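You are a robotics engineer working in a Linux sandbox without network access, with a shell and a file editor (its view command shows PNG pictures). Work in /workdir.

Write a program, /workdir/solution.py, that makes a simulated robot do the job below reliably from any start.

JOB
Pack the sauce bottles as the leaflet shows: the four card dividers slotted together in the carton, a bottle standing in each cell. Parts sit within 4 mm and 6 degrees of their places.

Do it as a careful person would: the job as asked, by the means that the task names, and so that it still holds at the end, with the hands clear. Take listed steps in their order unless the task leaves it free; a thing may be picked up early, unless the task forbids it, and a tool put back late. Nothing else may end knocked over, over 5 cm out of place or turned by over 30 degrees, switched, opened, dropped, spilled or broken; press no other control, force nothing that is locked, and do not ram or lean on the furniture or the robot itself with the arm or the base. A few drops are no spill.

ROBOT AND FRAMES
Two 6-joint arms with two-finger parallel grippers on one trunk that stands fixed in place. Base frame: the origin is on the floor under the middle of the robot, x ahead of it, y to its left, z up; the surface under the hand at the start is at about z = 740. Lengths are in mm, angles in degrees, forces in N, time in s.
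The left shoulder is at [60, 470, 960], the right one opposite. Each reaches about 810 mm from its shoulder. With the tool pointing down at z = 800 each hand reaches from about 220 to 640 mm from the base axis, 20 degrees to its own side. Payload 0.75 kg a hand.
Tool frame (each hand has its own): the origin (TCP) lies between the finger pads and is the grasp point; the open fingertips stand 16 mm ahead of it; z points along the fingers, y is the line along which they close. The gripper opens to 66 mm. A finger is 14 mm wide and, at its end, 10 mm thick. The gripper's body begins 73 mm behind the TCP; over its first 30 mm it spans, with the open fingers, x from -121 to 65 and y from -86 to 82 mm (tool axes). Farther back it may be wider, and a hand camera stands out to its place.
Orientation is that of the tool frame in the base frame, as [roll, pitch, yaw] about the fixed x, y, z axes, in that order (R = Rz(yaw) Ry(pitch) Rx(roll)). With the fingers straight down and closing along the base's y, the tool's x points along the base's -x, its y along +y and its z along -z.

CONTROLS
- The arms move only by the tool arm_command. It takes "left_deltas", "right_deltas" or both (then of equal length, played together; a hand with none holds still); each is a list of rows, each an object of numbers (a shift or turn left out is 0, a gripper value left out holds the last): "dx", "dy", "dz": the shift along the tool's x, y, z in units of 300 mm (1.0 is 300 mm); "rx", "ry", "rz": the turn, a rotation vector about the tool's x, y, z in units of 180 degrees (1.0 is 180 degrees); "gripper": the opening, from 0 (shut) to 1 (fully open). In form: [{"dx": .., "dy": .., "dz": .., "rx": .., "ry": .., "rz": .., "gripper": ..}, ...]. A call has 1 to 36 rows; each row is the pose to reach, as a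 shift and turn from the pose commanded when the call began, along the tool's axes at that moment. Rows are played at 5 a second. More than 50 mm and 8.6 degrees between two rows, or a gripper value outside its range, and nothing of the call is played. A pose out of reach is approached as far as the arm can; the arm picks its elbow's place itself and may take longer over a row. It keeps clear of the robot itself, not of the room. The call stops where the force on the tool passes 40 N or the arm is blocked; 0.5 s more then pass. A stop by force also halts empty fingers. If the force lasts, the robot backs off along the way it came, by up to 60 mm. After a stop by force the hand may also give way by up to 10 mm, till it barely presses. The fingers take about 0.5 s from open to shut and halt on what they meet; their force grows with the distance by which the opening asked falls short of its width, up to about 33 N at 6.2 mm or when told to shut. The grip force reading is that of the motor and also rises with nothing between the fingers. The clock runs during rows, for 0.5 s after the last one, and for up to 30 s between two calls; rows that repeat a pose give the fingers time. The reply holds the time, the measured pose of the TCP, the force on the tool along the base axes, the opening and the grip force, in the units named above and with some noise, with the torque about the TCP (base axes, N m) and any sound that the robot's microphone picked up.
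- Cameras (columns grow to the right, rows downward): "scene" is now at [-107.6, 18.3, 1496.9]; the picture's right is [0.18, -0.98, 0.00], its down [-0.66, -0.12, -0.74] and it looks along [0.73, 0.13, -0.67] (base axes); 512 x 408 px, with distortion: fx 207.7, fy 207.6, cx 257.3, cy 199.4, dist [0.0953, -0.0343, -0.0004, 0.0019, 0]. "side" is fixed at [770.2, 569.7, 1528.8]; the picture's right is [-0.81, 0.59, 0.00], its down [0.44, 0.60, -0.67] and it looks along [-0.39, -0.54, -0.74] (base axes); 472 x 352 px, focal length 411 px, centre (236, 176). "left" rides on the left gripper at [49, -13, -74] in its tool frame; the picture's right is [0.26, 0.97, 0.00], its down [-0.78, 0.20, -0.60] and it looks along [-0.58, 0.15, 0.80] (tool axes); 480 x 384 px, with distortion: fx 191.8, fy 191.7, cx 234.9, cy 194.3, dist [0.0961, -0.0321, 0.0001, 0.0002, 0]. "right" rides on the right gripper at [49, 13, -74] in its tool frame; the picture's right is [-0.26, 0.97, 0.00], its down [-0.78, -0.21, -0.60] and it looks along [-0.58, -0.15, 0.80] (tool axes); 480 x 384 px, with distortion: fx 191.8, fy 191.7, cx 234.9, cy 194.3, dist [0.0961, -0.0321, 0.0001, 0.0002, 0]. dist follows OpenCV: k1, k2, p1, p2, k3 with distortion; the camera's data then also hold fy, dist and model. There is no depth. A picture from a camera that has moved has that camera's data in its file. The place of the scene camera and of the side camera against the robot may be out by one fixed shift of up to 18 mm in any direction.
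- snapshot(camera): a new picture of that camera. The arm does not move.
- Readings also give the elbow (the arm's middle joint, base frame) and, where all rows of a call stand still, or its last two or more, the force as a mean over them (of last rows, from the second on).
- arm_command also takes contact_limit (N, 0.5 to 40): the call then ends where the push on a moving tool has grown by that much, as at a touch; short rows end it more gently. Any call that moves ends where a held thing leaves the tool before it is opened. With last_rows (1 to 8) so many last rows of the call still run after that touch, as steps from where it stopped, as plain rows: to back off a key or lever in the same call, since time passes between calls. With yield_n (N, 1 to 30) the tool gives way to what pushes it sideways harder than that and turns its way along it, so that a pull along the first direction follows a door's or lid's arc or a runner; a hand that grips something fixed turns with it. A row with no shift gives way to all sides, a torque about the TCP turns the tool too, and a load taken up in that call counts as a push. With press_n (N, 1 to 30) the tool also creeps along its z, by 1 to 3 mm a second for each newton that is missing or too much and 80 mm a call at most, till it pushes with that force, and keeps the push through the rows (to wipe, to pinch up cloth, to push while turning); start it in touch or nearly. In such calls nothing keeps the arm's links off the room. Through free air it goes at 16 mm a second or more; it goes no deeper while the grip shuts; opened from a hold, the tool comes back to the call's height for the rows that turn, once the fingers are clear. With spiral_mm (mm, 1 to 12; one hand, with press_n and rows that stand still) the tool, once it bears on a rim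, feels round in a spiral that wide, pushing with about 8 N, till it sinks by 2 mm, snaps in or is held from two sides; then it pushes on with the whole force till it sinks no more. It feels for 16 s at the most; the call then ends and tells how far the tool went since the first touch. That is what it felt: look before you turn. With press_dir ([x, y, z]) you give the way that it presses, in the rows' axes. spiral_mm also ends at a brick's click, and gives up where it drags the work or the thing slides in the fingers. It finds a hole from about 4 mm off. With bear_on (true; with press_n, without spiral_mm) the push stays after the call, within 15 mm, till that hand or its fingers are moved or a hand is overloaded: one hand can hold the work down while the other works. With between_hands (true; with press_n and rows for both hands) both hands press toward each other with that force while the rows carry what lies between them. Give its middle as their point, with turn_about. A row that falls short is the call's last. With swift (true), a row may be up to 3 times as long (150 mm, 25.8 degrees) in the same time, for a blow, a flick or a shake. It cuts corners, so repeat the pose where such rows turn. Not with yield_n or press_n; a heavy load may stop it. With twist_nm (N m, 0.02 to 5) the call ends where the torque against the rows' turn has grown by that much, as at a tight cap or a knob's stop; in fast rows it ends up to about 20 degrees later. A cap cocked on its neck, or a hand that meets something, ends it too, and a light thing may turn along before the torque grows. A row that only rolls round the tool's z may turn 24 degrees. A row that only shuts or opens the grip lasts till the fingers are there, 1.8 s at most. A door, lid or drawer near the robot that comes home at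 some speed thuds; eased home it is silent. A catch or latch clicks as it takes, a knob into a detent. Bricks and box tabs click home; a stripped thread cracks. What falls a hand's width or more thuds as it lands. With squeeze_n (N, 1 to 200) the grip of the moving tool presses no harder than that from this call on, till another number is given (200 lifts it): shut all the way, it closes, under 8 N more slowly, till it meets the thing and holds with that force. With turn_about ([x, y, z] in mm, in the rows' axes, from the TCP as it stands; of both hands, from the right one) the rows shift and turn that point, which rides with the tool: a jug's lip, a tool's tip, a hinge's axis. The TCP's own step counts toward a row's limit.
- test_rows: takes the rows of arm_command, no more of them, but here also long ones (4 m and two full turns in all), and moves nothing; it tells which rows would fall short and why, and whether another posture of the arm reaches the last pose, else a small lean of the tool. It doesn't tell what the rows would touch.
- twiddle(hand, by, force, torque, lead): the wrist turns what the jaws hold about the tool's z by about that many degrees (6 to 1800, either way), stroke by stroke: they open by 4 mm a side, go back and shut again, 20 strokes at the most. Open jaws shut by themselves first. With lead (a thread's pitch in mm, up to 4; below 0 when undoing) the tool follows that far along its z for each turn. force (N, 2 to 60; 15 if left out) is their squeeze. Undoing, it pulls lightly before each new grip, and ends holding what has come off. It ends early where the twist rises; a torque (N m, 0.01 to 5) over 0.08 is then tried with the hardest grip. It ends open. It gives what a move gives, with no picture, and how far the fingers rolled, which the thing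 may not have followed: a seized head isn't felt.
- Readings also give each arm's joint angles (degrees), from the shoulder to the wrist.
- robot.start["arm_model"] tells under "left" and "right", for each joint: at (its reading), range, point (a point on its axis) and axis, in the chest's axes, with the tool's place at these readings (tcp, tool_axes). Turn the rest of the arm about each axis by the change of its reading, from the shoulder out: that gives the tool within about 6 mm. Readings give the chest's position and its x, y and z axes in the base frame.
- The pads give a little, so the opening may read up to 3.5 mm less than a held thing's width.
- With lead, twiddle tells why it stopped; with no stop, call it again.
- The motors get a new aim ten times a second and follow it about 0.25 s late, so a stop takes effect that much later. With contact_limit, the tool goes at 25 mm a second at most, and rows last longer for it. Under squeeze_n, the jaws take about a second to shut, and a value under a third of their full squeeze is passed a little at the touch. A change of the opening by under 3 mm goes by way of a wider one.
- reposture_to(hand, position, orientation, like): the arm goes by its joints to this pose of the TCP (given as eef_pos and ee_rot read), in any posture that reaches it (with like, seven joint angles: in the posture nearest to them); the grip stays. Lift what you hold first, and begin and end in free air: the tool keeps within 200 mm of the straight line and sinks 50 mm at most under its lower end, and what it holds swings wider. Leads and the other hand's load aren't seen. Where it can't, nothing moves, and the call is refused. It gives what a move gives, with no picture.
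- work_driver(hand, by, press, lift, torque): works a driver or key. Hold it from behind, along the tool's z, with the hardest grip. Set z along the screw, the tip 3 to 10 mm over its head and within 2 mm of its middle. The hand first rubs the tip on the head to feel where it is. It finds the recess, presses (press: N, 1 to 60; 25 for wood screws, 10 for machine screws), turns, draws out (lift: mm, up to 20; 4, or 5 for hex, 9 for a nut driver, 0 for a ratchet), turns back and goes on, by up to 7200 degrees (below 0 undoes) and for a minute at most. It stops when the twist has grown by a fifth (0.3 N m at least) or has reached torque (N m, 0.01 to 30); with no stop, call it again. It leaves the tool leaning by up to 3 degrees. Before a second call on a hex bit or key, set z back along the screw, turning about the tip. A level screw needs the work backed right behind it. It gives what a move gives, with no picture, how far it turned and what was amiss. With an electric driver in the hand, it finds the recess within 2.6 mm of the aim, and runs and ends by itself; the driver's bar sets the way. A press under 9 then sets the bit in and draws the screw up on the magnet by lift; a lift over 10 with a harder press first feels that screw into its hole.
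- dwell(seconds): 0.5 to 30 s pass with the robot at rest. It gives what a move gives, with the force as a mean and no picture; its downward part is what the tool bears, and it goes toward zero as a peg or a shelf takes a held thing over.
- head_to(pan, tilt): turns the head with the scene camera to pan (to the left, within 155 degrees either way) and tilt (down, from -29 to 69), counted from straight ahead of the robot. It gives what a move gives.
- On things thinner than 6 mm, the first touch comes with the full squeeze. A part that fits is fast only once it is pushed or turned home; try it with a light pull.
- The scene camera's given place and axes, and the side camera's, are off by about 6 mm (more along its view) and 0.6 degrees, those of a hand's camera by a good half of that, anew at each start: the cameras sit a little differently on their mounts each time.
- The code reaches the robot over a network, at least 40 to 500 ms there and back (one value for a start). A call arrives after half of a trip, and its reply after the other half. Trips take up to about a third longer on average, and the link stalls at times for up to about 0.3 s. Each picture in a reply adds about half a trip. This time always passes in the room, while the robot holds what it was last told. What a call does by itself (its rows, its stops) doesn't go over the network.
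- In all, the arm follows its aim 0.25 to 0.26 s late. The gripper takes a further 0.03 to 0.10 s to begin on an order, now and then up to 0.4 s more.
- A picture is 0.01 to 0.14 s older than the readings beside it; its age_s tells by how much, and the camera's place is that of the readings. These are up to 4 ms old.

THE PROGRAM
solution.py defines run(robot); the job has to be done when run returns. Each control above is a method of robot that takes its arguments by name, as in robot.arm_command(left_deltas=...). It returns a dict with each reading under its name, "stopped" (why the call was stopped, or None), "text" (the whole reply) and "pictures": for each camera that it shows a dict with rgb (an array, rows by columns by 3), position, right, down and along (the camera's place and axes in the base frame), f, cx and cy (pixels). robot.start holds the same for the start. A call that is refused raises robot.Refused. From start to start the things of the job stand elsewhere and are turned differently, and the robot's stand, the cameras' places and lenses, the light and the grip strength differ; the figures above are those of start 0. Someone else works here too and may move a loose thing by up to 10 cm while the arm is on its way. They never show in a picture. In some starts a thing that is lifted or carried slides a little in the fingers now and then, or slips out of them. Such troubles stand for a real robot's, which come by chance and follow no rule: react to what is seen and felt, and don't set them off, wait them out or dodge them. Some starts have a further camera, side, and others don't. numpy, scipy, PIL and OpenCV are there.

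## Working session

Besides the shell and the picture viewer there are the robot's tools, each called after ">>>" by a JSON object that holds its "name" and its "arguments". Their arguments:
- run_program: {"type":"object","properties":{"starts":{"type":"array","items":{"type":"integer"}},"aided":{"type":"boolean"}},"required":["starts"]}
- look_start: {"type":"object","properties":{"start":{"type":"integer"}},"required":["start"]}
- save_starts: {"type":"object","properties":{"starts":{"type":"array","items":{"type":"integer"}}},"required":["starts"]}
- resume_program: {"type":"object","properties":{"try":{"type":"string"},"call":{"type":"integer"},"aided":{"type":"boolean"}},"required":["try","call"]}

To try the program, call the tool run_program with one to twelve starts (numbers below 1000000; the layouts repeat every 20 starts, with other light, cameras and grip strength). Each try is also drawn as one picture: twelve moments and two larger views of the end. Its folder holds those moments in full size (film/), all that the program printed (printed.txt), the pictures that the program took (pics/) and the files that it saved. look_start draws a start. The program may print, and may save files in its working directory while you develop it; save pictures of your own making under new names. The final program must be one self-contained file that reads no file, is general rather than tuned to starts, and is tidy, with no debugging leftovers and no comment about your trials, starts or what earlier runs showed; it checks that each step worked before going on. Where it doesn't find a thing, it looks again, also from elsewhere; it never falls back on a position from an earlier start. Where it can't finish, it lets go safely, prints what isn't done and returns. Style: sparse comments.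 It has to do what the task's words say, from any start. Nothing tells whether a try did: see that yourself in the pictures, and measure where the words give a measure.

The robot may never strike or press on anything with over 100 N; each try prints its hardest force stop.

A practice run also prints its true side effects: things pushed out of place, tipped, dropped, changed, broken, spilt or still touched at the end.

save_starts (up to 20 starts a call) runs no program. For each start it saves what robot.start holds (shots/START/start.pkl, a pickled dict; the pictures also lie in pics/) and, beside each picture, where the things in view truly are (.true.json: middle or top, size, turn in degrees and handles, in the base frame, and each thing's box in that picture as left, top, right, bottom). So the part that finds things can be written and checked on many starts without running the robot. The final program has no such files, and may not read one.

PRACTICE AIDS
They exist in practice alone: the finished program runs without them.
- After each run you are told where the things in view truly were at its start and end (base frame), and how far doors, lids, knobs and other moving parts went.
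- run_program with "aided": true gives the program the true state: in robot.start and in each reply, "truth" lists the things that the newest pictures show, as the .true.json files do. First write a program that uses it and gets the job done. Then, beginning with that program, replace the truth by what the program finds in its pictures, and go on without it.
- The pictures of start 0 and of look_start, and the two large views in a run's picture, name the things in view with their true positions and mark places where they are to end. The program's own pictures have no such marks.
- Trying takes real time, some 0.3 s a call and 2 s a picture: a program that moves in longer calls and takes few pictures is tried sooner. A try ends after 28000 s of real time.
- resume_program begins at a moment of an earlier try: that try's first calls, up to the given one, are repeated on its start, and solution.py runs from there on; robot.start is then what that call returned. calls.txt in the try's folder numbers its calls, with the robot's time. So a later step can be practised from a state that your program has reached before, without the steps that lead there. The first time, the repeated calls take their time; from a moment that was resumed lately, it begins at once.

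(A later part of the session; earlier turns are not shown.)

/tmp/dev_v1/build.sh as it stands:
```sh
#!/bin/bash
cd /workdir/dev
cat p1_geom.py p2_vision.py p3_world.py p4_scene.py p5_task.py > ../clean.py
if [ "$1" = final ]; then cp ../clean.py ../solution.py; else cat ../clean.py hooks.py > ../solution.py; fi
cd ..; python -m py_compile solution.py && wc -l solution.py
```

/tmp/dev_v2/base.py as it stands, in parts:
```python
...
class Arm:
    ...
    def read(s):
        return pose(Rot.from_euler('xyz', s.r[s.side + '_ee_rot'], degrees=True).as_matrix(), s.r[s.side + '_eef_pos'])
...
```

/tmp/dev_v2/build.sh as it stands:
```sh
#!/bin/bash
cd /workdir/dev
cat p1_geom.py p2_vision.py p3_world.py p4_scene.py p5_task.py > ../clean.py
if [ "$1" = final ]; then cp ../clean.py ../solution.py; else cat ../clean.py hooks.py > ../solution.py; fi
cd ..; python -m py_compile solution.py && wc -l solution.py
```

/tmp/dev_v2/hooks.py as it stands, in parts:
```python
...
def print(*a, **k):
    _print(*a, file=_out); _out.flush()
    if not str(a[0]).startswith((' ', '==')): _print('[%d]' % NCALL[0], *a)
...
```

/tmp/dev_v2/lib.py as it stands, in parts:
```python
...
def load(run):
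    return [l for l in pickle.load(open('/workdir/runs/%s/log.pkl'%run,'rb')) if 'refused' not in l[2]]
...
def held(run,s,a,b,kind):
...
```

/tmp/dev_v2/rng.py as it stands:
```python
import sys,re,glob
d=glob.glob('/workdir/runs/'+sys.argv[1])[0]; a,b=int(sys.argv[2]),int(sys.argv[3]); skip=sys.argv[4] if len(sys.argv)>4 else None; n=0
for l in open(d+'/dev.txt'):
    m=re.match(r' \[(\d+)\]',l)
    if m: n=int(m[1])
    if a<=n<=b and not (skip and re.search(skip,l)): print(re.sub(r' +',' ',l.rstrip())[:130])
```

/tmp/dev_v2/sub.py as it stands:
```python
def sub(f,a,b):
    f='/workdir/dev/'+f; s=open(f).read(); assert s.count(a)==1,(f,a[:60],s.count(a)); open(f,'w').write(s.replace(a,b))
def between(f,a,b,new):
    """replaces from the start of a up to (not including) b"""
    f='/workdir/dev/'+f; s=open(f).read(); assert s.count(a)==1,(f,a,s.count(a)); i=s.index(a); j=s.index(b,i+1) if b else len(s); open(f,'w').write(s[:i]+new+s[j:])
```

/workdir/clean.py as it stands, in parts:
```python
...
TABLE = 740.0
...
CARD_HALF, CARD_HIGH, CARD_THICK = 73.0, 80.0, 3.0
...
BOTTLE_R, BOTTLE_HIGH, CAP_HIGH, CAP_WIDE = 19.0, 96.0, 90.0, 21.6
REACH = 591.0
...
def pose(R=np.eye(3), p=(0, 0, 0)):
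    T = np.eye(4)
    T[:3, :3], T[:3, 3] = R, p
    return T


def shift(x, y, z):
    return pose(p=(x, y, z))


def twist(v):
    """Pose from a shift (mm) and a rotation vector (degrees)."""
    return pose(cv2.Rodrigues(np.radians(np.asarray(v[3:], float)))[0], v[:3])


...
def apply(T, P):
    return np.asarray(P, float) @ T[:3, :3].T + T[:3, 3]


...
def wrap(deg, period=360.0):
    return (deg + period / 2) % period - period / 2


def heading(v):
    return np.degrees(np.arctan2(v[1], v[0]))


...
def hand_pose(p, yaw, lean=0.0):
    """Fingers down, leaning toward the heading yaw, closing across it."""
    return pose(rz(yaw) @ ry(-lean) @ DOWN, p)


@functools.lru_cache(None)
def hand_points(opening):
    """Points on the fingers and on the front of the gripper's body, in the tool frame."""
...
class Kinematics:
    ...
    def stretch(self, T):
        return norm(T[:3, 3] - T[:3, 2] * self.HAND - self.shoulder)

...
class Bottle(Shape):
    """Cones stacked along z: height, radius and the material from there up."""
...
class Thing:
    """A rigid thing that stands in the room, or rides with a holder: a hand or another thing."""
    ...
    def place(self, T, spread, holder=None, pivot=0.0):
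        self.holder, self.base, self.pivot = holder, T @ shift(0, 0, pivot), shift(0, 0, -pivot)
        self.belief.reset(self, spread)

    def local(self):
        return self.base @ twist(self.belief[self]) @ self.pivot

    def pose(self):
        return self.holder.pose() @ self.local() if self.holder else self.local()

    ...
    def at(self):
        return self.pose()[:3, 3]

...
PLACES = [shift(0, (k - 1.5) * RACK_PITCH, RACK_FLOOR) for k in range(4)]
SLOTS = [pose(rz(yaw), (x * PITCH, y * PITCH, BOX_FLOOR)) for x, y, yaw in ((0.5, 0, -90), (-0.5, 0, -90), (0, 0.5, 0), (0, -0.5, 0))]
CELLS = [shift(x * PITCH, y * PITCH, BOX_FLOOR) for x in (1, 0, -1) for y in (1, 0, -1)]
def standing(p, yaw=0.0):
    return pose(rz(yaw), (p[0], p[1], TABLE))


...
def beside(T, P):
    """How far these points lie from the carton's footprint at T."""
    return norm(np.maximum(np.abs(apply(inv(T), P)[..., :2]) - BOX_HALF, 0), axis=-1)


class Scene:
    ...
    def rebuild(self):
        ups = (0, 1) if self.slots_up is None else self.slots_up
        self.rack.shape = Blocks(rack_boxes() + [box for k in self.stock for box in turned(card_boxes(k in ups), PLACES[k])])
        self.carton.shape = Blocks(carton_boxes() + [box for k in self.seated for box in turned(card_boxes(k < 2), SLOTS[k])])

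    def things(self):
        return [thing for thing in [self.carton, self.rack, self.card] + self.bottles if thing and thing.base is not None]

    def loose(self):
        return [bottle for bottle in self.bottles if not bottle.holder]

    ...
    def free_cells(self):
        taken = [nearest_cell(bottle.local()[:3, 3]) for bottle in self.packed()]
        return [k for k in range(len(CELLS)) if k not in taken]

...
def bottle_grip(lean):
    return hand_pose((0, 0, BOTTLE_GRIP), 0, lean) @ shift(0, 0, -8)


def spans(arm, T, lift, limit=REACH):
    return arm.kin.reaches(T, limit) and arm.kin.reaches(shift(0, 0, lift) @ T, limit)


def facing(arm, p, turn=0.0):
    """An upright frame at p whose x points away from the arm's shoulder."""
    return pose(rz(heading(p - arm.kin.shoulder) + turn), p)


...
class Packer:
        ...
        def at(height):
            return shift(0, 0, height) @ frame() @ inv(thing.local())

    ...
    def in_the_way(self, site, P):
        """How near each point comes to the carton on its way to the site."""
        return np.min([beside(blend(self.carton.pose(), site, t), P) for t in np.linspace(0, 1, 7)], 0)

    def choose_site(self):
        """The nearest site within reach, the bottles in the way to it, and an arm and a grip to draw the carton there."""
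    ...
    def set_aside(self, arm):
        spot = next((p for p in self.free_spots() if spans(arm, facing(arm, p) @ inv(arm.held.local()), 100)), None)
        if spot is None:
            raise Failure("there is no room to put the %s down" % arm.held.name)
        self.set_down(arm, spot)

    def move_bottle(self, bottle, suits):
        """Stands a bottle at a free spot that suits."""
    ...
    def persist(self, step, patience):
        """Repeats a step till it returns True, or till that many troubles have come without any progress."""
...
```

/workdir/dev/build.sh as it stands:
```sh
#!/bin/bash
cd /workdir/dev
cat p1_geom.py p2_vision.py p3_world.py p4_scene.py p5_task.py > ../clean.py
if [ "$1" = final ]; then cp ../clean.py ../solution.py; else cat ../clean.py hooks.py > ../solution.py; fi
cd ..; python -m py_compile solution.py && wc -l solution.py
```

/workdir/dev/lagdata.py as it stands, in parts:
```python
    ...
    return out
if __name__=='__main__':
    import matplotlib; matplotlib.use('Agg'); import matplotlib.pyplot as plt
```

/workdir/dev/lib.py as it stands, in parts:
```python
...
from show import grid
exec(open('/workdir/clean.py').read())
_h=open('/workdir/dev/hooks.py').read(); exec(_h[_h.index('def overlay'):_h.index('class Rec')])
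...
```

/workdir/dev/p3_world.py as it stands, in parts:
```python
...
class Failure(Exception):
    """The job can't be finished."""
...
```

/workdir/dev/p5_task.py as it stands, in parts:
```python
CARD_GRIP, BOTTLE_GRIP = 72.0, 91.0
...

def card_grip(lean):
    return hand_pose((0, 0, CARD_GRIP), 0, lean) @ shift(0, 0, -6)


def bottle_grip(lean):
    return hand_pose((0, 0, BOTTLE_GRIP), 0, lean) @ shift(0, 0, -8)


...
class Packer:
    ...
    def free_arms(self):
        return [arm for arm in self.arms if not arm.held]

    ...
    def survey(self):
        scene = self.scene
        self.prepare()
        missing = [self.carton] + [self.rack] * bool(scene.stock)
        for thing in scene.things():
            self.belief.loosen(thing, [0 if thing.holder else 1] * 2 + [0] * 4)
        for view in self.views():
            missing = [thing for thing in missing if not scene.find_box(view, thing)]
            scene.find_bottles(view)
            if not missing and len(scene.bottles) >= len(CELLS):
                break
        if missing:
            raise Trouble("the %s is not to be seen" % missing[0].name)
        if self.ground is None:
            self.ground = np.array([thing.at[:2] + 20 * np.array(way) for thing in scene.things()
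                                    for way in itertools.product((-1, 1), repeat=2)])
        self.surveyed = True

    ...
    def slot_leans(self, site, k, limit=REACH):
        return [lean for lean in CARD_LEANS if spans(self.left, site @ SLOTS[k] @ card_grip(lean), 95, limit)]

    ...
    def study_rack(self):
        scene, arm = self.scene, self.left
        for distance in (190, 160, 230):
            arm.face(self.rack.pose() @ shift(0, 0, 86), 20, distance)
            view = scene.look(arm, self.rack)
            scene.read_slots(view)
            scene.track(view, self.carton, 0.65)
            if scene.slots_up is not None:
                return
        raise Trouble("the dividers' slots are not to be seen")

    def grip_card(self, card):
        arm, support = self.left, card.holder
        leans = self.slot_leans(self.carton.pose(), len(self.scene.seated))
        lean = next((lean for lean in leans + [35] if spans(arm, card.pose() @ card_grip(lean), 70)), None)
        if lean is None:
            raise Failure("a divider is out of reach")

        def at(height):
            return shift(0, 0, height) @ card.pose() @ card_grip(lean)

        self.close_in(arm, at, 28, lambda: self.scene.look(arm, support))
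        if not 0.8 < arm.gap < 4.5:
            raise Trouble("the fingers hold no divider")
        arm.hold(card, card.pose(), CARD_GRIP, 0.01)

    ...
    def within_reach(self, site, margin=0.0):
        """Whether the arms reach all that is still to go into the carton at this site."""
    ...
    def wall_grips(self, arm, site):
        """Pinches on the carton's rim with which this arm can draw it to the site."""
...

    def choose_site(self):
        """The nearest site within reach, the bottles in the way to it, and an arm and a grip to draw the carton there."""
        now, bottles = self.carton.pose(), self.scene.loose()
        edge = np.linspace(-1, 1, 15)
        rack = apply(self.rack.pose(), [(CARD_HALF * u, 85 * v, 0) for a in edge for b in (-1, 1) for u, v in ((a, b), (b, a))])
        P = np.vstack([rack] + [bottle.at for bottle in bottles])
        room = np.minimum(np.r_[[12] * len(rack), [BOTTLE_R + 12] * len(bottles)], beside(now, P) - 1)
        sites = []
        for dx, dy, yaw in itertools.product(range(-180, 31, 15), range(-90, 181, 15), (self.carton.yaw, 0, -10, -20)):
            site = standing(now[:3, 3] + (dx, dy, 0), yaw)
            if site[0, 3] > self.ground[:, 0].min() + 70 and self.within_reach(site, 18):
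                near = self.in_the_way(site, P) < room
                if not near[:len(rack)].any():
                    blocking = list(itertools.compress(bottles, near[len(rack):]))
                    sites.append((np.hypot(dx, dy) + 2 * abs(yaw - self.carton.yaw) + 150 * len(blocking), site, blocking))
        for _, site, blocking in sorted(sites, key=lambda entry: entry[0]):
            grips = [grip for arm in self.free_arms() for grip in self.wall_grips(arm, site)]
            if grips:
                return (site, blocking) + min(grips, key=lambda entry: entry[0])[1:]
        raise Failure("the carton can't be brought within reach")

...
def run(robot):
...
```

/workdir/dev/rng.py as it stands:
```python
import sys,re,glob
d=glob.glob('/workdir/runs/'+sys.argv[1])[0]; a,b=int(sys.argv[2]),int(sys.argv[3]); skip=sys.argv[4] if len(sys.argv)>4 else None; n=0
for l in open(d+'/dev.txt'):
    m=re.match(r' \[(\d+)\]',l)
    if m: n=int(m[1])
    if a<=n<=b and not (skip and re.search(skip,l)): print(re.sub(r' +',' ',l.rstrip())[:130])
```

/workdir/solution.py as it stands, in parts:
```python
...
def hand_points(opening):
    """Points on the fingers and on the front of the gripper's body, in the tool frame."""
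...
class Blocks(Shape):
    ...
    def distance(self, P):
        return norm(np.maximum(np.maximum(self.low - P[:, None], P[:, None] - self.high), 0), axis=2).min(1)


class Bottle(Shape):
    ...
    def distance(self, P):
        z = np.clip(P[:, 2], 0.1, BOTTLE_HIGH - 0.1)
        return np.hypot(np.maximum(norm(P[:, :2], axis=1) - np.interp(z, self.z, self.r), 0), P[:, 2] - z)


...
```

View /workdir/pics/v.png

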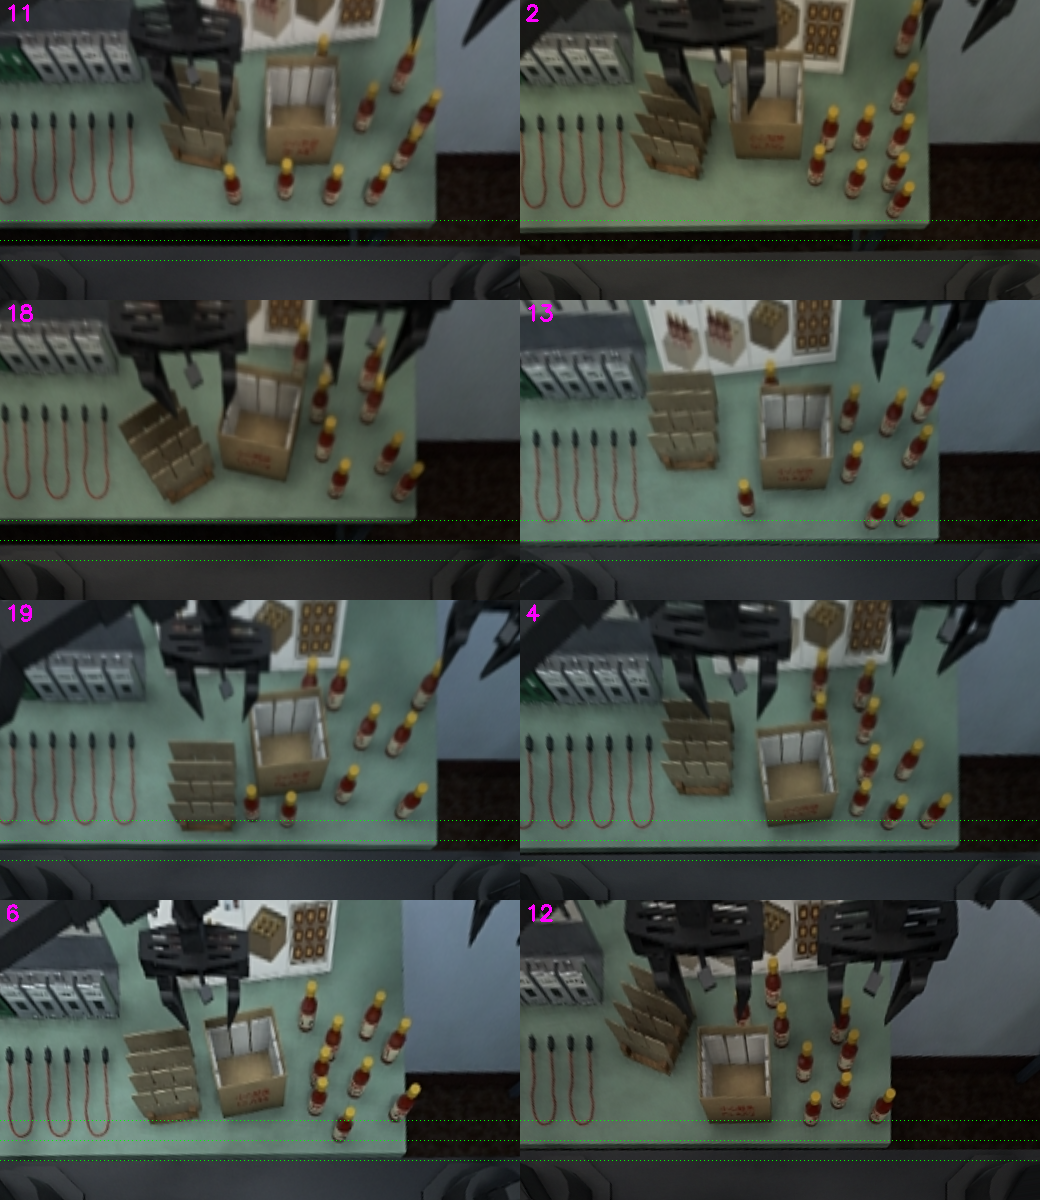

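```bash
cd /workdir; cat > dev/plan.py <<'E'
"""planning-only simulation: things teleport"""
import sys, json, pickle, time, io, contextlib as cl
exec(open('/workdir/clean.py').read())
L=json.load(open('/workdir/dev/layouts.json'))
ST=pickle.load(open('/workdir/shots/11/start.pkl','rb'))
class R:
    start=ST
    class Refused(Exception): pass
class Mock(Packer):
    def setup(self,box,rack,bots):
        s=self.scene
        self.carton.place(standing(box,box[2]),[1]*6); self.rack.place(standing(rack,rack[2]),[1]*6)
        s.slots_up=[0,1]; s.rebuild()
        for b in bots:
            t=Thing(self.belief,'bottle',Bottle()); t.place(standing(b),[1]*6); s.bottles.append(t)
        self.ground = np.array([thing.at[:2] + 20 * np.array(way) for thing in s.things() for way in itertools.product((-1, 1), repeat=2)])
        self.surveyed=True; self.log=[]
    def use(self,a): pass
    def survey(self): self.surveyed=True
    def close_in(self,arm,at,opening,look):
        self._T=at(0); arm.gap={28:1.8,22:10}.get(opening,20)
    def grip_card(self,card):
        arm=self.left
        arm.hold=lambda thing,T,h,l: (thing.place(inv(self._T)@T,[1]*6,arm), setattr(arm,'held',thing))
        arm.lift=lambda:None
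        Packer.grip_card(self,card)
    def put_card(self):
        c=self.scene.card; c.place(SLOTS[len(self.scene.seated)],[1]*6,self.carton); self.left.held=None
    def check_card(self):
        s=self.scene; s.card=None; s.seated.append(len(s.seated)); s.rebuild()
    def draw_carton(self):
        site, blocking, arm, grip = self.choose_site()
        if blocking:
            return self.move_bottle(blocking[0], lambda p: self.in_the_way(site, p) > BOTTLE_R + 30)
        self.log.append('drag%s(%d,%d,%d)'%(arm.side[0],*site[:2,3],heading(site[:3,0])))
        self.carton.place(site@twist([*self.rng.normal(size=2)*3,0,0,0,self.rng.normal()*1.5]),[1]*6)
    def take_bottle(self,arm,bottle,lean):
        bottle.place(inv(bottle_grip(lean)),[1]*6,arm); arm.held=bottle
        if lean>35: self.log.append('lean%d'%lean)
    def set_down(self,arm,spot):
        arm.held.place(standing(spot),[1]*6); arm.held=None; self.log.append('mv')
    def insert(self,arm,frame,*a): pass
    def put_bottle(self,arm):
        scene, bottle = self.scene, arm.held
        cell, grip = CELLS[scene.free_cells()[0]], inv(bottle.local())
        if len(scene.seated) < len(SLOTS) or not spans(arm, facing(arm, (self.carton.pose() @ cell)[:3, 3]) @ grip, 95, REACH + 5):
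            return self.set_aside(arm)
        bottle.place(cell,[1]*6,self.carton); arm.held=None
    def inspect(self): return True
def rackpts(r): 
    e=np.linspace(-1,1,9); return apply(standing(r,r[2]),[(73*u,85*v,0) for u in e for v in e])
def ok(box,rack,bots):
    B=standing(box,box[2]); P=np.c_[bots,np.full(len(bots),TABLE)]
    if beside(B,rackpts(rack)).min()<8: return False
    if beside(B,P).min()<25 or cdist(P,rackpts(rack)).min()<25: return False
    d=cdist(P,P)+np.eye(len(P))*999
    return d.min()>48
def layout(k,rng,mode):
    v=L[str(k%20)]
    for _ in range(500):
        box=np.array(v['box'],float); rack=np.array(v['rack'],float); rack[2]=wrap(rack[2]+90+50,180)-50; bots=np.array(v['bots'],float)
        g=np.clip(rng.normal(size=2)*12,-30,30); box[:2]+=g; rack[:2]+=g; bots+=g
        while len(bots)<9:
            bots=np.vstack([bots,[rng.uniform(bots[:,0].min(),600),rng.uniform(bots[:,1].min(),100)]])
        a=rng.uniform(0,2*np.pi); d=rng.uniform(40,100)*np.array([np.cos(a),np.sin(a)])
        lo=bots[:,0].min()
        if mode=='box': box[:2]+=d
        if mode=='rack': rack[:2]+=d
        if mode=='bot':
            j=rng.integers(9); bots[j]+=d
            if bots[j,0]<lo-10 or bots[j,1]<np.array(v['bots'])[:,1].min()-10 or bots[j,0]>720: continue
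        if mode=='mix':
            box[:2]+=rng.normal(size=2)*30; rack[:2]+=rng.normal(size=2)*30; box[2]+=rng.normal()*5; rack[2]+=rng.normal()*8; bots+=rng.normal(size=bots.shape)*10
        if box[0]<lo+50 or rack[0]<lo+40: continue
        if ok(box,rack,bots): return box,rack,bots
def one(a):
    k,mode=a
    rng=np.random.default_rng(k); lay=layout(k,rng,mode)
    if lay is None: return None
    p=Mock(R); p.rng=rng; p.setup(*lay); t=time.process_time()
    o=io.StringIO()
    with cl.redirect_stdout(o): done=p.persist(p.step,6)
    return k,mode,done,o.getvalue().strip(),np.round(lay[0]).tolist(),np.round(lay[1]).tolist(),p.log,round(time.process_time()-t,1),round(lay[2][:,0].min())
if __name__=='__main__':
    from multiprocessing import Pool
    n=int(sys.argv[1])
    for mode in sys.argv[2:]:
        with Pool() as pool: res=[r for r in pool.map(one,[(k,mode) for k in range(n)]) if r]
        bad=[r for r in res if not r[2]]
        print(mode,len(res),'failed',len(bad),'max cpu',max(r[7] for r in res),'drags',sum(any('drag' in x for x in r[6]) for r in res),'2drags',sum(sum('drag' in x for x in r[6])>1 for r in res),'max mv',max(r[6].count('mv') for r in res))
        for r in bad[:14]: print('  ',r[0]%20,r[3][11:60],r[4],r[5],r[6][:6],r[8])
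E
nproc; dev/build.sh; time OMP_NUM_THREADS=1 python dev/plan.py 100 none box rack bot mix
```

```text
2
1666 solution.py
none 95 failed 3 max cpu 17.8 drags 25 2drags 0 max mv 2
   11 the carton can't be brought within reach. [497.0, -101.0, 0.0] [500.0, 127.0, -13.0] [] 335
   19 the carton can't be brought within reach. [443.0, -65.0, 7.0] [358.0, 128.0, 0.0] [] 300
   19 the carton can't be brought within reach. [437.0, -62.0, 7.0] [352.0, 131.0, 0.0] [] 294
box 95 failed 5 max cpu 12.9 drags 31 2drags 0 max mv 6
   19 the carton can't be brought within reach. [458.0, -144.0, 7.0] [359.0, 120.0, 0.0] [] 301
   19 the carton can't be brought within reach. [473.0, -93.0, 7.0] [375.0, 146.0, 0.0] [] 317
   19 the carton can't be brought within reach. [464.0, -99.0, 7.0] [364.0, 137.0, 0.0] [] 306
   19 the carton can't be brought within reach. [481.0, -84.0, 7.0] [358.0, 128.0, 0.0] [] 300
   18 the carton can't be brought within reach. [502.0, 2.0, -13.0] [408.0, 188.0, 33.0] [] 325
rack 100 failed 4 max cpu 13.3 drags 29 2drags 0 max mv 4
   11 the carton can't be brought within reach. [504.0, -78.0, 0.0] [474.0, 125.0, -13.0] [] 342
   16 a divider is out of reach. [422.0, 86.0, -4.0] [311.0, 341.0, -10.0] [] 270
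   11 the carton can't be brought within reach. [499.0, -89.0, 0.0] [547.0, 111.0, -13.0] [] 337
   4 the carton can't be brought within reach. [384.0, -53.0, 6.0] [425.0, 127.0, -1.0] [] 304
bot 95 failed 7 max cpu 18.6 drags 21 2drags 0 max mv 3
   13 a bottle is out of reach. [459.0, -11.0, 0.0] [514.0, 245.0, 1.0] ['dragl(428,3,0)'] 295
   11 the carton can't be brought within reach. [509.0, -115.0, 0.0] [512.0, 113.0, -13.0] [] 347
   11 the carton can't be brought within reach. [497.0, -101.0, 0.0] [500.0, 127.0, -13.0] [] 333
   19 the carton can't be brought within reach. [429.0, -57.0, 7.0] [344.0, 136.0, 0.0] [] 286
   11 the carton can't be brought within reach. [510.0, -90.0, 0.0] [513.0, 138.0, -13.0] [] 348
   19 the carton can't be brought within reach. [443.0, -65.0, 7.0] [358.0, 128.0, 0.0] [] 300
   19 the carton can't be brought within reach. [456.0, -61.0, 7.0] [371.0, 132.0, 0.0] [] 313
Still running in the background as job /tmp/bash_jobs.1000/088a23e2a05e (pid 6411).
```

```bash
cd /workdir; kill -- -$(cat /tmp/bash_jobs.1000/088a23e2a05e/pid) 2>/dev/null; cat > /tmp/rm.py <<'E'
import sys; sys.argv=['x']
exec(open('/workdir/dev/plan.py').read().split("if __name__")[0])
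p=Mock(R); p.setup([436,-56,7],[351,137,0],[[300,-300]])
print(p.left.kin.shoulder,p.right.kin.shoulder)
for yaw in (7,-5,-15,-25):
  for leans in ((30,),(35,)):
    print('yaw',yaw,leans)
    print('     ',' '.join('%4d'%y for y in range(-120,61,20)))
    for x in range(300,521,40):
        row=[]
        for y in range(-120,61,20):
            S=standing((x,y),yaw)
            row.append(max(min(max(p.left.kin.stretch(shift(0,0,h)@S@SLOTS[k]@card_grip(l)) for h in (0,95)) for l in leans) for k in range(4)))
        print('%5d'%x,' '.join('%4d'%r for r in row))
E
python /tmp/rm.py
```

```text
[ 60. 470. 960.] [  60. -470.  960.]
yaw 7 (30,)
      -120 -100  -80  -60  -40  -20    0   20   40   60
  300  653  634  615  596  577  559  540  521  503  484
  340  663  644  626  607  588  570  552  533  515  497
  380  675  657  638  620  602  584  566  548  531  513
  420  689  671  653  635  618  600  583  566  548  532
  460  705  688  670  653  636  619  602  585  569  552
  500  723  706  689  672  655  639  623  607  591  575
yaw 7 (35,)
      -120 -100  -80  -60  -40  -20    0   20   40   60
  300  650  631  612  593  574  555  536  517  498  479
  340  659  640  621  602  584  565  546  528  510  491
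  380  670  652  633  615  596  578  560  542  524  506
  420  684  665  647  629  611  593  576  558  541  524
  460  699  681  663  646  628  611  594  577  560  544
  500  716  699  682  664  648  631  614  598  582  566
yaw -5 (30,)
      -120 -100  -80  -60  -40  -20    0   20   40   60
  300  632  613  594  575  556  537  519  500  481  463
  340  642  623  604  586  567  549  530  512  494  476
  380  654  635  617  599  581  563  545  527  510  492
  420  668  650  632  614  597  579  562  545  528  515
  460  684  667  649  632  615  598  582  570  558  546
  500  702  685  668  652  638  625  613  601  589  579
yaw -5 (35,)
      -120 -100  -80  -60  -40  -20    0   20   40   60
  300  626  606  587  568  549  530  511  492  474  455
  340  635  616  597  578  559  541  522  504  485  467
  380  646  627  609  590  572  554  536  518  500  482
  420  659  641  623  605  587  569  552  535  517  505
  460  675  657  639  622  605  587  572  560  548  537
  500  692  675  658  641  627  615  603  591  580  570
yaw -15 (30,)
      -120 -100  -80  -60  -40  -20    0   20   40   60
  300  614  595  576  557  539  520  501  483  464  447
  340  624  605  587  568  550  532  516  502  488  474
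  380  637  618  601  586  571  556  542  529  515  503
  420  656  641  626  612  597  584  570  557  545  533
  460  681  667  653  639  625  612  600  587  575  564
  500  708  694  681  668  655  642  630  618  607  596
yaw -15 (35,)
      -120 -100  -80  -60  -40  -20    0   20   40   60
  300  605  586  567  548  529  510  491  473  454  437
  340  615  596  577  558  540  521  506  492  478  465
  380  626  608  590  575  561  547  533  519  506  494
  420  645  631  616  602  588  575  561  549  537  525
  460  672  657  643  630  617  604  591  579  568  557
  500  699  686  672  659  647  634  623  611  600  590
yaw -25 (30,)
      -120 -100  -80  -60  -40  -20    0   20   40   60
  300  604  588  571  555  539  524  508  493  479  464
  340  626  609  594  578  563  548  533  519  505  491
  380  648  633  618  603  588  574  560  546  533  520
  420  673  658  643  629  615  601  588  575  562  550
  460  699  684  670  657  643  630  617  605  593  582
  500  726  712  699  685  673  660  648  636  625  614
yaw -25 (35,)
      -120 -100  -80  -60  -40  -20    0   20   40   60
  300  594  578  562  546  530  514  499  485  470  456
  340  616  600  585  569  554  540  525  511  498  485
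  380  640  624  609  595  580  566  553  539  527  514
  420  665  650  636  622  608  595  582  569  557  545
  460  691  677  664  650  637  624  612  600  588  577
  500  719  706  692  680  667  655  643  632  621  610
```

```bash
cd /workdir; cp -r dev /tmp/dev_v3; python - <<'E'
exec(open('/workdir/dev/sub.py').read())
f='/workdir/dev/p5_task.py'
s=open(f).read()
a=s.index('    def choose_site(self):'); b=s.index('    def draw_carton(self):')
s=s[:a]+'''    def sites(self):
        """Sites for the carton with their costs, the cheapest first: near, little turned and well on the table."""
        now, front, found = self.carton.pose(), self.ground[:, 0].min(), []
        for dx, dy, turn in itertools.product(range(-200, 41, 10), range(-100, 201, 10), range(-24, 13, 6)):
            site = standing(now[:3, 3] + (dx, dy, 0), heading(now[:3, 0]) + turn)
            if site[0, 3] > front + 30 and abs(heading(site[:3, 0]) + 6) < 20:
                found.append((np.hypot(dx, dy) + 2 * abs(turn) + 4 * max(front + 70 - site[0, 3], 0), site))
        return sorted(found, key=lambda entry: entry[0])

    def choose_site(self):
        """The best site within reach, the bottles in the way to it, and an arm and a grip to draw the carton there."""
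        bottles, edge = self.scene.loose(), np.linspace(-1, 1, 15)
        rack = apply(self.rack.pose(), [(CARD_HALF * u, 85 * v, 0) for a in edge for b in (-1, 1) for u, v in ((a, b), (b, a))])
        P = np.vstack([rack] + [bottle.at for bottle in bottles])
        room = np.minimum(np.r_[[12] * len(rack), [BOTTLE_R + 12] * len(bottles)], beside(self.carton.pose(), P) - 1)
        best, least = None, np.inf
        for cost, site in self.sites():
            if cost > least:
                break
            margins = list(itertools.takewhile(lambda margin: self.within_reach(site, margin), (6, 12, 18)))
            near = self.in_the_way(site, P) < room if margins else None
            if near is None or near[:len(rack)].any():
                continue
            blocking = list(itertools.compress(bottles, near[len(rack):]))
            cost += 150 * len(blocking) + 12 * (18 - margins[-1])
            grips = [grip for arm in self.free_arms() if cost < least for grip in self.wall_grips(arm, site)]
            if grips:
                best, least = (site, blocking) + min(grips, key=lambda entry: entry[0])[1:], cost
        if best is None:
            raise Failure("the carton can't be brought within reach")
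        return best

'''+s[b:]
s=s.replace('''        if self.ground is None:
            self.ground = np.array([thing.at[:2] + 20 * np.array(way) for thing in scene.things()
                                    for way in itertools.product((-1, 1), repeat=2)])
''','')
s=s.replace('''            if scene.slots_up is not None:
                return
''','''            if scene.slots_up is not None:
                self.ground = np.array([thing.at[:2] + way for thing in scene.things() for way in itertools.product((-20, 20), repeat=2)])
                return
''')
s=s.replace("for lean in leans + [35] if spans","for lean in leans + [12, 35, 5] if spans")
open(f,'w').write(s)
E
dev/build.sh; (time OMP_NUM_THREADS=1 timeout 560 python dev/plan.py 60 none box) 2>&1 | tail -30
```

```text
1675 solution.py
none 57 failed 0 max cpu 95.5 drags 17 2drags 0 max mv 2
box 57 failed 0 max cpu 130.1 drags 23 2drags 0 max mv 4

real	9m7.460s
user	15m45.725s
sys	0m0.544s
```

```bash
cd /workdir; python - <<'E'
f='/workdir/dev/p5_task.py'
s=open(f).read()
old=s[s.index("            margins = list(itertools.takewhile"):s.index("            grips = [grip for arm in self.free_arms() if cost < least")]
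s=s.replace(old,'''            if (beside(site, rack) < room[:len(rack)]).any() or not self.within_reach(site, 6):
                continue
            near = self.in_the_way(site, P) < room
            blocking = list(itertools.compress(bottles, near[len(rack):]))
            cost += 150 * len(blocking)
            if near[:len(rack)].any() or cost > least:
                continue
            cost += 70 * sum(not self.within_reach(site, margin) for margin in (12, 18))
''')
s=s.replace("def card_grip(lean):","@functools.lru_cache(None)\ndef card_grip(lean):").replace("def bottle_grip(lean):","@functools.lru_cache(None)\ndef bottle_grip(lean):")
open(f,'w').write(s)
E
dev/build.sh; cat > /tmp/pf.py <<'E'
import sys; sys.argv=['x']
exec(open('/workdir/dev/plan.py').read().split("if __name__")[0])
import cProfile,pstats
for k in (11,19,2,4,13,18): print(one((k,'none')))
cProfile.run("one((31,'none'))",'/tmp/o.prof'); pstats.Stats('/tmp/o.prof').sort_stats('cumtime').print_stats(14)
E
OMP_NUM_THREADS=1 timeout 500 python /tmp/pf.py | cut -c1-170
```

```text
1679 solution.py
(11, 'none', True, '', [504.0, -78.0, 0.0], [507.0, 150.0, -13.0], ['mv', 'dragr(394,-37,-6)'], 7.9, 342)
(19, 'none', True, '', [432.0, -44.0, 7.0], [347.0, 149.0, 0.0], ['dragl(401,-44,-11)'], 4.3, 289)
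(2, 'none', True, '', [526.0, 3.0, -2.0], [496.0, 216.0, -14.0], ['dragr(466,22,-2)', 'mv'], 2.3, 317)
(4, 'none', True, '', [363.0, -40.0, 6.0], [438.0, 185.0, -1.0], ['dragl(353,-30,0)'], 3.9, 283)
(13, 'none', True, '', [476.0, -63.0, 0.0], [531.0, 193.0, 1.0], ['dragr(455,7,-6)', 'lean41', 'mv'], 5.1, 312)
None
Mon Dec 21 12:05:19 2026    /tmp/o.prof

         2959795 function calls (2958829 primitive calls) in 11.446 seconds

   Ordered by: cumulative time
   List reduced from 264 to 14 due to restriction <14>

   ncalls  tottime  percall  cumtime  percall filename:lineno(function)
        1    0.000    0.000   11.447   11.447 {built-in method builtins.exec}
        1    0.000    0.000   11.447   11.447 <string>:1(<module>)
        1    0.000    0.000   11.447   11.447 <string>:76(one)
        1    0.000    0.000   11.306   11.306 <string>:1570(persist)
       34    0.001    0.000   11.305    0.333 <string>:1512(step)
        3    0.000    0.000   10.555    3.518 <string>:31(draw_carton)
        3    0.086    0.029   10.321    3.440 <string>:1324(choose_site)
       18    0.033    0.002    4.637    0.258 <string>:1299(wall_grips)
14306/13352    0.020    0.000    4.028    0.000 {built-in method builtins.min}
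     1272    0.012    0.000    4.015    0.003 <string>:1306(<genexpr>)
      954    0.084    0.000    3.373    0.004 <string>:947(clearance)
    24576    0.069    0.000    3.252    0.000 <string>:1079(spans)
    31476    0.245    0.000    3.051    0.000 <string>:153(reaches)
     5763    0.049    0.000    2.888    0.001 <string>:1287(within_reach)
```

```bash
cd /workdir; sed -i 's/if beside(B,rackpts(rack)).min()<8: return False/if beside(B,rackpts(rack)).min()<1: return False/; s/if beside(B,P).min()<25 or cdist(P,rackpts(rack)).min()<25/if beside(B,P).min()<22 or cdist(P,rackpts(rack)).min()<22/' dev/plan.py; (OMP_NUM_THREADS=1 nohup python dev/plan.py 100 none box rack bot mix > /tmp/plan.out 2>&1 &) ; sleep 1
```

```text
(no output)
```

>>> {"name": "run_program", "arguments": {"starts": [11231], "aided": true}}

```text
start 11231: the program ran to its end; ended at 261 s after 151 calls; force stops 0; side effects: none; picture: runs/021_start11231/film.png
truly, at the start (base frame, mm): bottle carton middle [504.0, -94.0, 792.0], turned -90.0 degrees; card divider middle [442.0, 148.0, 786.0], turned -103.0 degrees; card divider middle [485.0, 139.0, 786.0], turned -103.0 degrees; card divider middle [529.0, 129.0, 786.0], turned -103.0 degrees; card divider middle [573.0, 119.0, 786.0], turned -103.0 degrees; sauce bottle middle [344.0, 61.0, 788.0], turned -167.0 degrees; sauce bottle middle [356.0, -63.0, 788.0], turned -35.0 degrees; sauce bottle middle [427.0, -341.0, 788.0], turned -159.0 degrees; sauce bottle middle [504.0, -384.0, 788.0], turned 17.0 degrees; sauce bottle middle [619.0, -337.0, 788.0], turned 155.0 degrees; sauce bottle middle [343.0, -173.0, 788.0], turned -35.0 degrees; sauce bottle middle [522.0, -249.0, 788.0], turned -45.0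 degrees; sauce bottle middle [342.0, -275.0, 788.0], turned 6.0 degrees; sauce bottle middle [627.0, -141.0, 788.0], turned 80.0 degrees; divider holder middle [507.0, 134.0, 755.0], turned -103.0 degrees; lock lead middle [418.0, 344.0, 743.0]
truly, at the end (base frame, mm): bottle carton middle [394.0, -22.0, 792.0], turned -95.0 degrees; card divider middle [417.0, -24.0, 784.0], turned -96.0 degrees; card divider middle [371.0, -20.0, 784.0], turned -95.0 degrees; card divider middle [397.0, 1.0, 784.0], turned -5.0 degrees; card divider middle [571.0, 120.0, 786.0], turned -103.0 degrees; sauce bottle middle [553.0, -315.0, 788.0], turned 148.0 degrees; sauce bottle middle [433.0, -258.0, 788.0], turned -61.0 degrees; sauce bottle middle [427.0, -341.0, 788.0], turned -159.0 degrees; sauce bottle middle [504.0, -384.0, 788.0], turned 17.0 degrees; sauce bottle middle [619.0, -337.0, 788.0], turned 155.0 degrees; sauce bottle middle [343.0, -173.0, 788.0], turned -35.0 degrees; sauce bottle middle [522.0, -249.0, 788.0], turned -45.0 degrees; sauce bottle middle [342.0, -275.0, 788.0], turned 6.0 degrees; sauce bottle middle [627.0, -141.0, 788.0], turned 80.0 degrees; lock lead middle [418.0, 344.0, 743.0]; lock lead middle [418.0, 440.0, 743.0]
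[148] Giving up: a divider is out of reach.
[148] Not done: 1 of the 4 dividers and 9 of the 9 bottles are not in their places.
```

```bash
cd /workdir; pkill -f dev/plan.py; sed -i 's/rack\[2\]=wrap(rack\[2\]+90+50,180)-50; //' dev/plan.py; cat > /tmp/rm.py <<'E'
import sys; sys.argv=['x']
exec(open('/workdir/dev/plan.py').read().split("if __name__")[0])
p=Mock(R)
for k,v in L.items():
    S=standing(v['rack'],v['rack'][2])
    print(k,v['rack'],[[int(max(p.left.kin.stretch(shift(0,0,h)@S@PLACES[j]@card_grip(l)) for h in (0,70))) for l in (20,30,35,42)] for j in (0,3)])
E
python /tmp/rm.py; ls runs | grep start11; grep -n "take_card\|rack " runs/021_start11231/dev.txt | tail -8;  tail -12 runs/021_start11231/dev.txt | cut -c1-200
```

```text
0 [481.0, 337.0, -115] [[410, 417, 420, 426], [535, 540, 543, 547]]
1 [456.0, 341.0, -74] [[343, 324, 315, 304], [459, 445, 439, 431]]
2 [494.0, 222.0, -104.0] [[435, 428, 425, 421], [565, 559, 557, 554]]
3 [504.0, 256.0, -102.0] [[431, 425, 422, 419], [561, 556, 554, 552]]
4 [446.0, 187.0, -91] [[402, 381, 372, 360], [516, 501, 494, 485]]
5 [506.0, 338.0, -106] [[420, 423, 424, 427], [550, 552, 553, 555]]
6 [402.0, 209.0, -82.0] [[354, 328, 315, 300], [455, 435, 425, 414]]
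7 [438.0, 244.0, -65.0] [[365, 334, 319, 300], [447, 422, 411, 396]]
8 [354.0, 216.0, -84.0] [[315, 288, 275, 259], [413, 393, 384, 372]]
9 [489.0, 325.0, -99.0] [[397, 394, 393, 392], [528, 525, 524, 523]]
10 [357.0, 225.0, -85] [[312, 286, 274, 258], [414, 395, 386, 375]]
11 [507.0, 134.0, -103.0] [[485, 472, 466, 459], [611, 601, 596, 591]]
12 [508.0, 295.0, -113.0] [[438, 442, 444, 447], [567, 570, 572, 574]]
13 [509.0, 223.0, -89] [[436, 420, 412, 403], [557, 544, 538, 531]]
14 [468.0, 269.0, -59] [[379, 348, 333, 313], [458, 433, 421, 406]]
15 [479.0, 285.0, -77] [[381, 360, 351, 338], [494, 478, 471, 462]]
16 [352.0, 282.0, -100.0] [[287, 275, 271, 265], [411, 403, 399, 396]]
17 [425.0, 213.0, -69] [[371, 340, 325, 306], [452, 427, 416, 401]]
18 [421.0, 203.0, -57.0] [[381, 346, 330, 307], [433, 403, 389, 370]]
19 [351.0, 137.0, -90.0] [[365, 337, 324, 307], [460, 439, 429, 416]]
010_start11
020_start11231
021_start11231
207:     rack     [503. 131. 740.] sc 0.78 n 406 d [ 0.3  0.   0.6 -0.   0.  -0. ]
241:== take_card [] t=180
244:     rack     [503. 131. 740.] sc 0.75 n 540 d [-0.7 -0.9  0.5  0.1  0.2 -0.1]
247:     rack     [503. 131. 740.] sc 0.76 n 409 d [-0.   0.1  0.  -0.   0.1 -0.1]
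278:== take_card [] t=213
282:     rack     [503. 131. 740.] sc 0.84 n 387 d [ 0.9 -0.3  0.5  0.2 -0.1  0.2]
285:     rack     [503. 131. 740.] sc 0.83 n 358 d [ 0.4  0.   0.1  0.   0.1 -0.1]
320:== take_card [] t=252
 [147] l go [394.  -0. 873.] miss [-1.1  0.1 -0.7] 0.4deg gap 11.9 F [ 0. -1. -4.]
   trail [[0.24, 0.51, 0.11, 0.1, 0.19, 0.39], [-0.3, -0.27, -0.19, -0.17, 0.19, -0.27]]
== check_card [] t=252
 [148] view right
     carton   [391. -24. 740.] sc 0.88 n 626 d [0.2 0.5 0.  0.  0.  0.4]
     divider  [393.  -1. 744.] sc 0.78 n  86 d [-0.1  0.   0.4  0.2  0.7 -0.1]
== take_card [] t=252
Giving up: a divider is out of reach.
Not done: 1 of the 4 dividers and 9 of the 9 bottles are not in their places.
 [149] l go [393.  -0. 877.] miss [-0.  -0.2 -0.1] 0.1deg gap 11.9 F [ 0. -3. -5.]
 [150] l go [ 280.  380. 1082.] miss [ 1.  -1.2 -0.5] 0.4deg gap 11.9 F [-1. -2. -4.]
 [151] r go [ 280. -380. 1082.] miss [ 0.5  0.9 -2.1] 0.3deg gap 65.9 F [-5. -0. -3.]
```

View /workdir/runs/021_start11231/film.png

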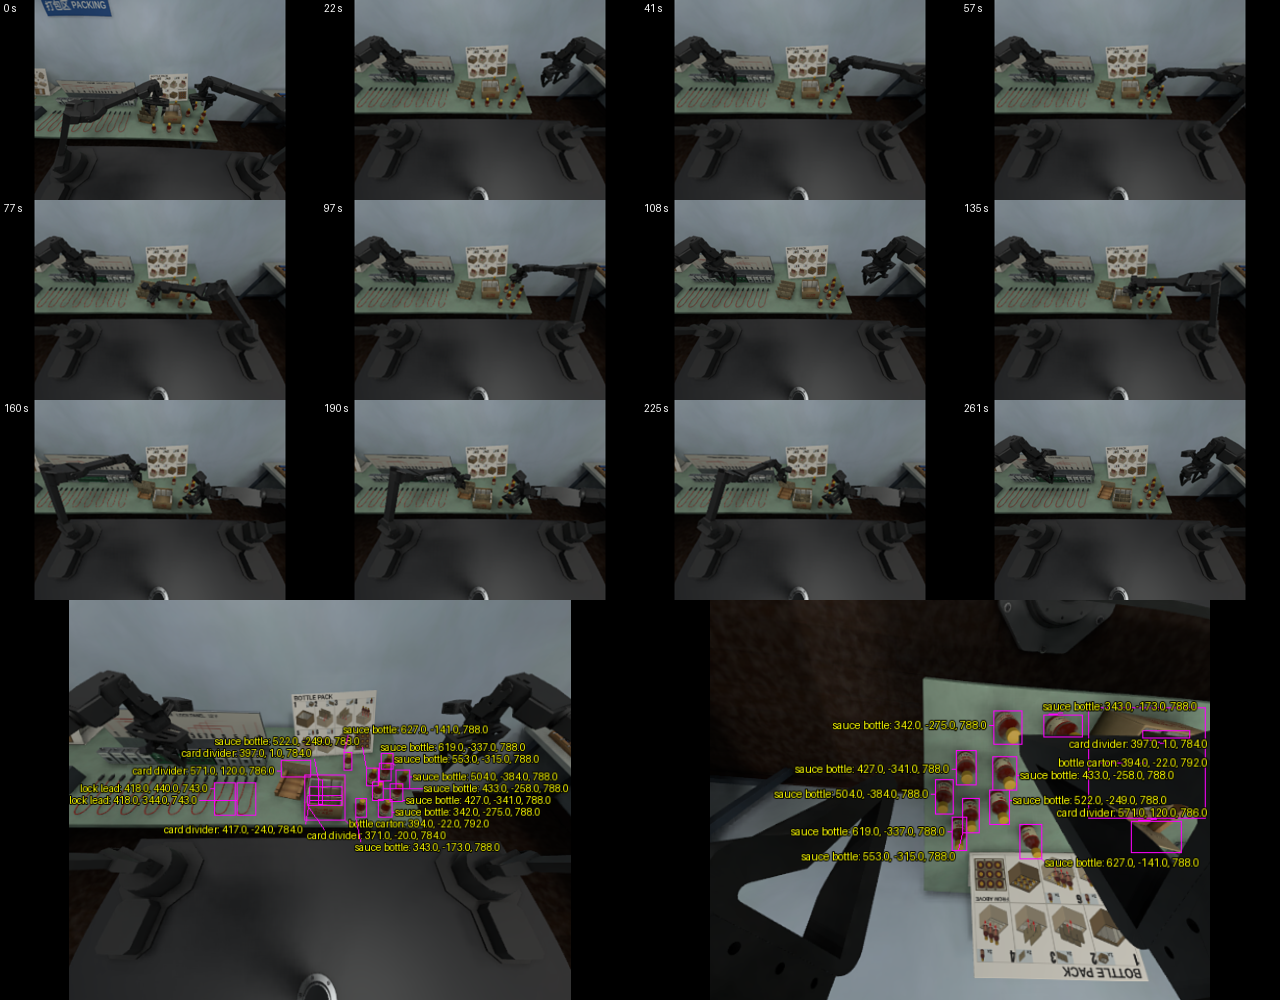

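```bash
cd /workdir; cat > /tmp/rm.py <<'E'
import sys; sys.argv=['x']
exec(open('/workdir/dev/plan.py').read().split("if __name__")[0])
p=Mock(R); p.setup([394,-22,-5],[507,134,-103],[[300,-300]])
S=standing([507,134],-103)
for l in (25,30,35,40): print(l,[round(p.left.kin.stretch(shift(0,0,h)@S@PLACES[3]@card_grip(l)),1) for h in (0,28,38,60,100)])
p.scene.seated=[0,1,2]; p.scene.rebuild()
for l in (20,25,30,35,40):
    T=p.carton.pose()@SLOTS[3]@card_grip(l)
    P=apply(T,hand_points(3)); d=p.carton.distance(P); i=d.argmin()
    print(l,d.min().round(1),hand_points(3)[i].round(),'body',d[-182:].min().round(1),'low',(P[-182:,2].min()-TABLE).round())
E
python /tmp/rm.py; grep -n "take_card" -A12 runs/010_start11/dev.txt | tail -14 | cut -c1-150; grep -n "CARD_LEANS\|^REACH" runs/010_start11/solution.py | head -3
```

```text
25 [np.float64(597.0), np.float64(599.7), np.float64(601.0), np.float64(604.4), np.float64(612.6)]
30 [np.float64(592.9), np.float64(595.2), np.float64(596.4), np.float64(599.5), np.float64(607.2)]
35 [np.float64(589.4), np.float64(591.3), np.float64(592.3), np.float64(595.1), np.float64(602.2)]
40 [np.float64(586.5), np.float64(587.9), np.float64(588.8), np.float64(591.2), np.float64(597.6)]
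20 5.1 [12. 15. -8.] body 26.3 low 129.0
25 3.7 [ 14. -16. -13.] body 21.6 low 121.0
30 1.7 [ 14. -16. -13.] body 16.3 low 112.0
35 0.0 [ 14. -16. -13.] body 11.6 low 104.0
40 0.0 [ 14.  -2. -13.] body 9.6 low 95.0
--
290:== take_card [] t=247
291- [148] l go [570. 117. 877.] miss [0.1 0.1 0.7] 0.6deg gap 28.3 F [-15.   7.  -0.]
292-  mount left 2 [ 0.6  -3.19 -7.72 -0.1   0.26 -0.13]
293- [149] view left
294-     rack     [504. 133. 740.] sc 0.82 n 246 d [ 2.3  1.2 -0.2 -0.2 -0.3 -0.1]
295- [150] l go [570. 117. 844.] miss [ 0.4 -0.6  0.6] 0.4deg gap 28.3 F [-12.   6.   2.]
296-  mount left 3 [ 0.59 -3.13 -7.84 -0.06  0.28 -0.12]
297- [151] view left
298-     rack     [505. 133. 740.] sc 0.82 n 221 d [ 0.4  0.4  0.   0.   0.  -0.1]
299- [152] l go [570. 117. 816.] miss [ 0.4  0.5 -1.4] 0.2deg gap 28.3 F [ 0. -1.  3.]
300- [153] l grip 0 gap 1.9
301- [154] l go [571. 117. 783.] miss [1.4 0.8 2.6] 0.3deg gap 1.9 F [-1. -0. -4.]
302- [155] l go [577. 115. 868.] miss [-1.3 -0.6 -1.4] 0.3deg gap 1.9 F [ 17. -10.   0.]
21:REACH = 591.0
997:CARD_LEANS, BOTTLE_LEANS = (20, 25, 30), (16, 22, 10, 28, 35)
1114:        return [lean for lean in CARD_LEANS if spans(self.left, site @ SLOTS[k] @ card_grip(lean), 95, limit)]
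```

```bash
cd /workdir; python - <<'E'
f='/workdir/dev/p5_task.py'
s=open(f).read()
s=s.replace("    return hand_pose((0, 0, CARD_GRIP), 0, lean) @ shift(0, 0, -6)","    return hand_pose((0.7 * max(lean - 30, 0), 0, CARD_GRIP), 0, lean) @ shift(0, 0, -6)")
old=s[s.index("        leans = self.slot_leans(self.carton.pose(), len(self.scene.seated))"):s.index("        if lean is None:\n            raise Failure(\"a divider")]
s=s.replace(old,'''        leans = self.slot_leans(self.carton.pose(), len(self.scene.seated)) + [12, 35, 5]
        lean = next((lean for limit in (REACH, REACH + 6, REACH + 10) for lean in leans
                     if spans(arm, card.pose() @ card_grip(lean), 38, limit)), None)
''')
open(f,'w').write(s)
E
dev/build.sh; (OMP_NUM_THREADS=1 nohup python dev/plan.py 80 none box rack bot mix > /tmp/plan.out 2>&1 &) ; python dev/rng.py 021_start11231 0 1 | head -3; grep -n "== take_card" runs/021_start11231/dev.txt; sed -n '145,151p' runs/021_start11231/calls.txt | cut -c1-100
```

```text
1680 solution.py
== survey [] t=0
 mount left 1 [1.47 0.36 3.52 0.09 0.09 0.04]
 mount right 1 [ 0.34 4.86 -1.93 -0.01 0.04 0.22]
201:== take_card [] t=144
241:== take_card [] t=180
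278:== take_card [] t=213
320:== take_card [] t=252
145 248.7 s arm_command
146 250.0 s arm_command
147 251.9 s arm_command
148 252.2 s snapshot
149 254.1 s arm_command
150 258.2 s arm_command
151 261.0 s arm_command
```

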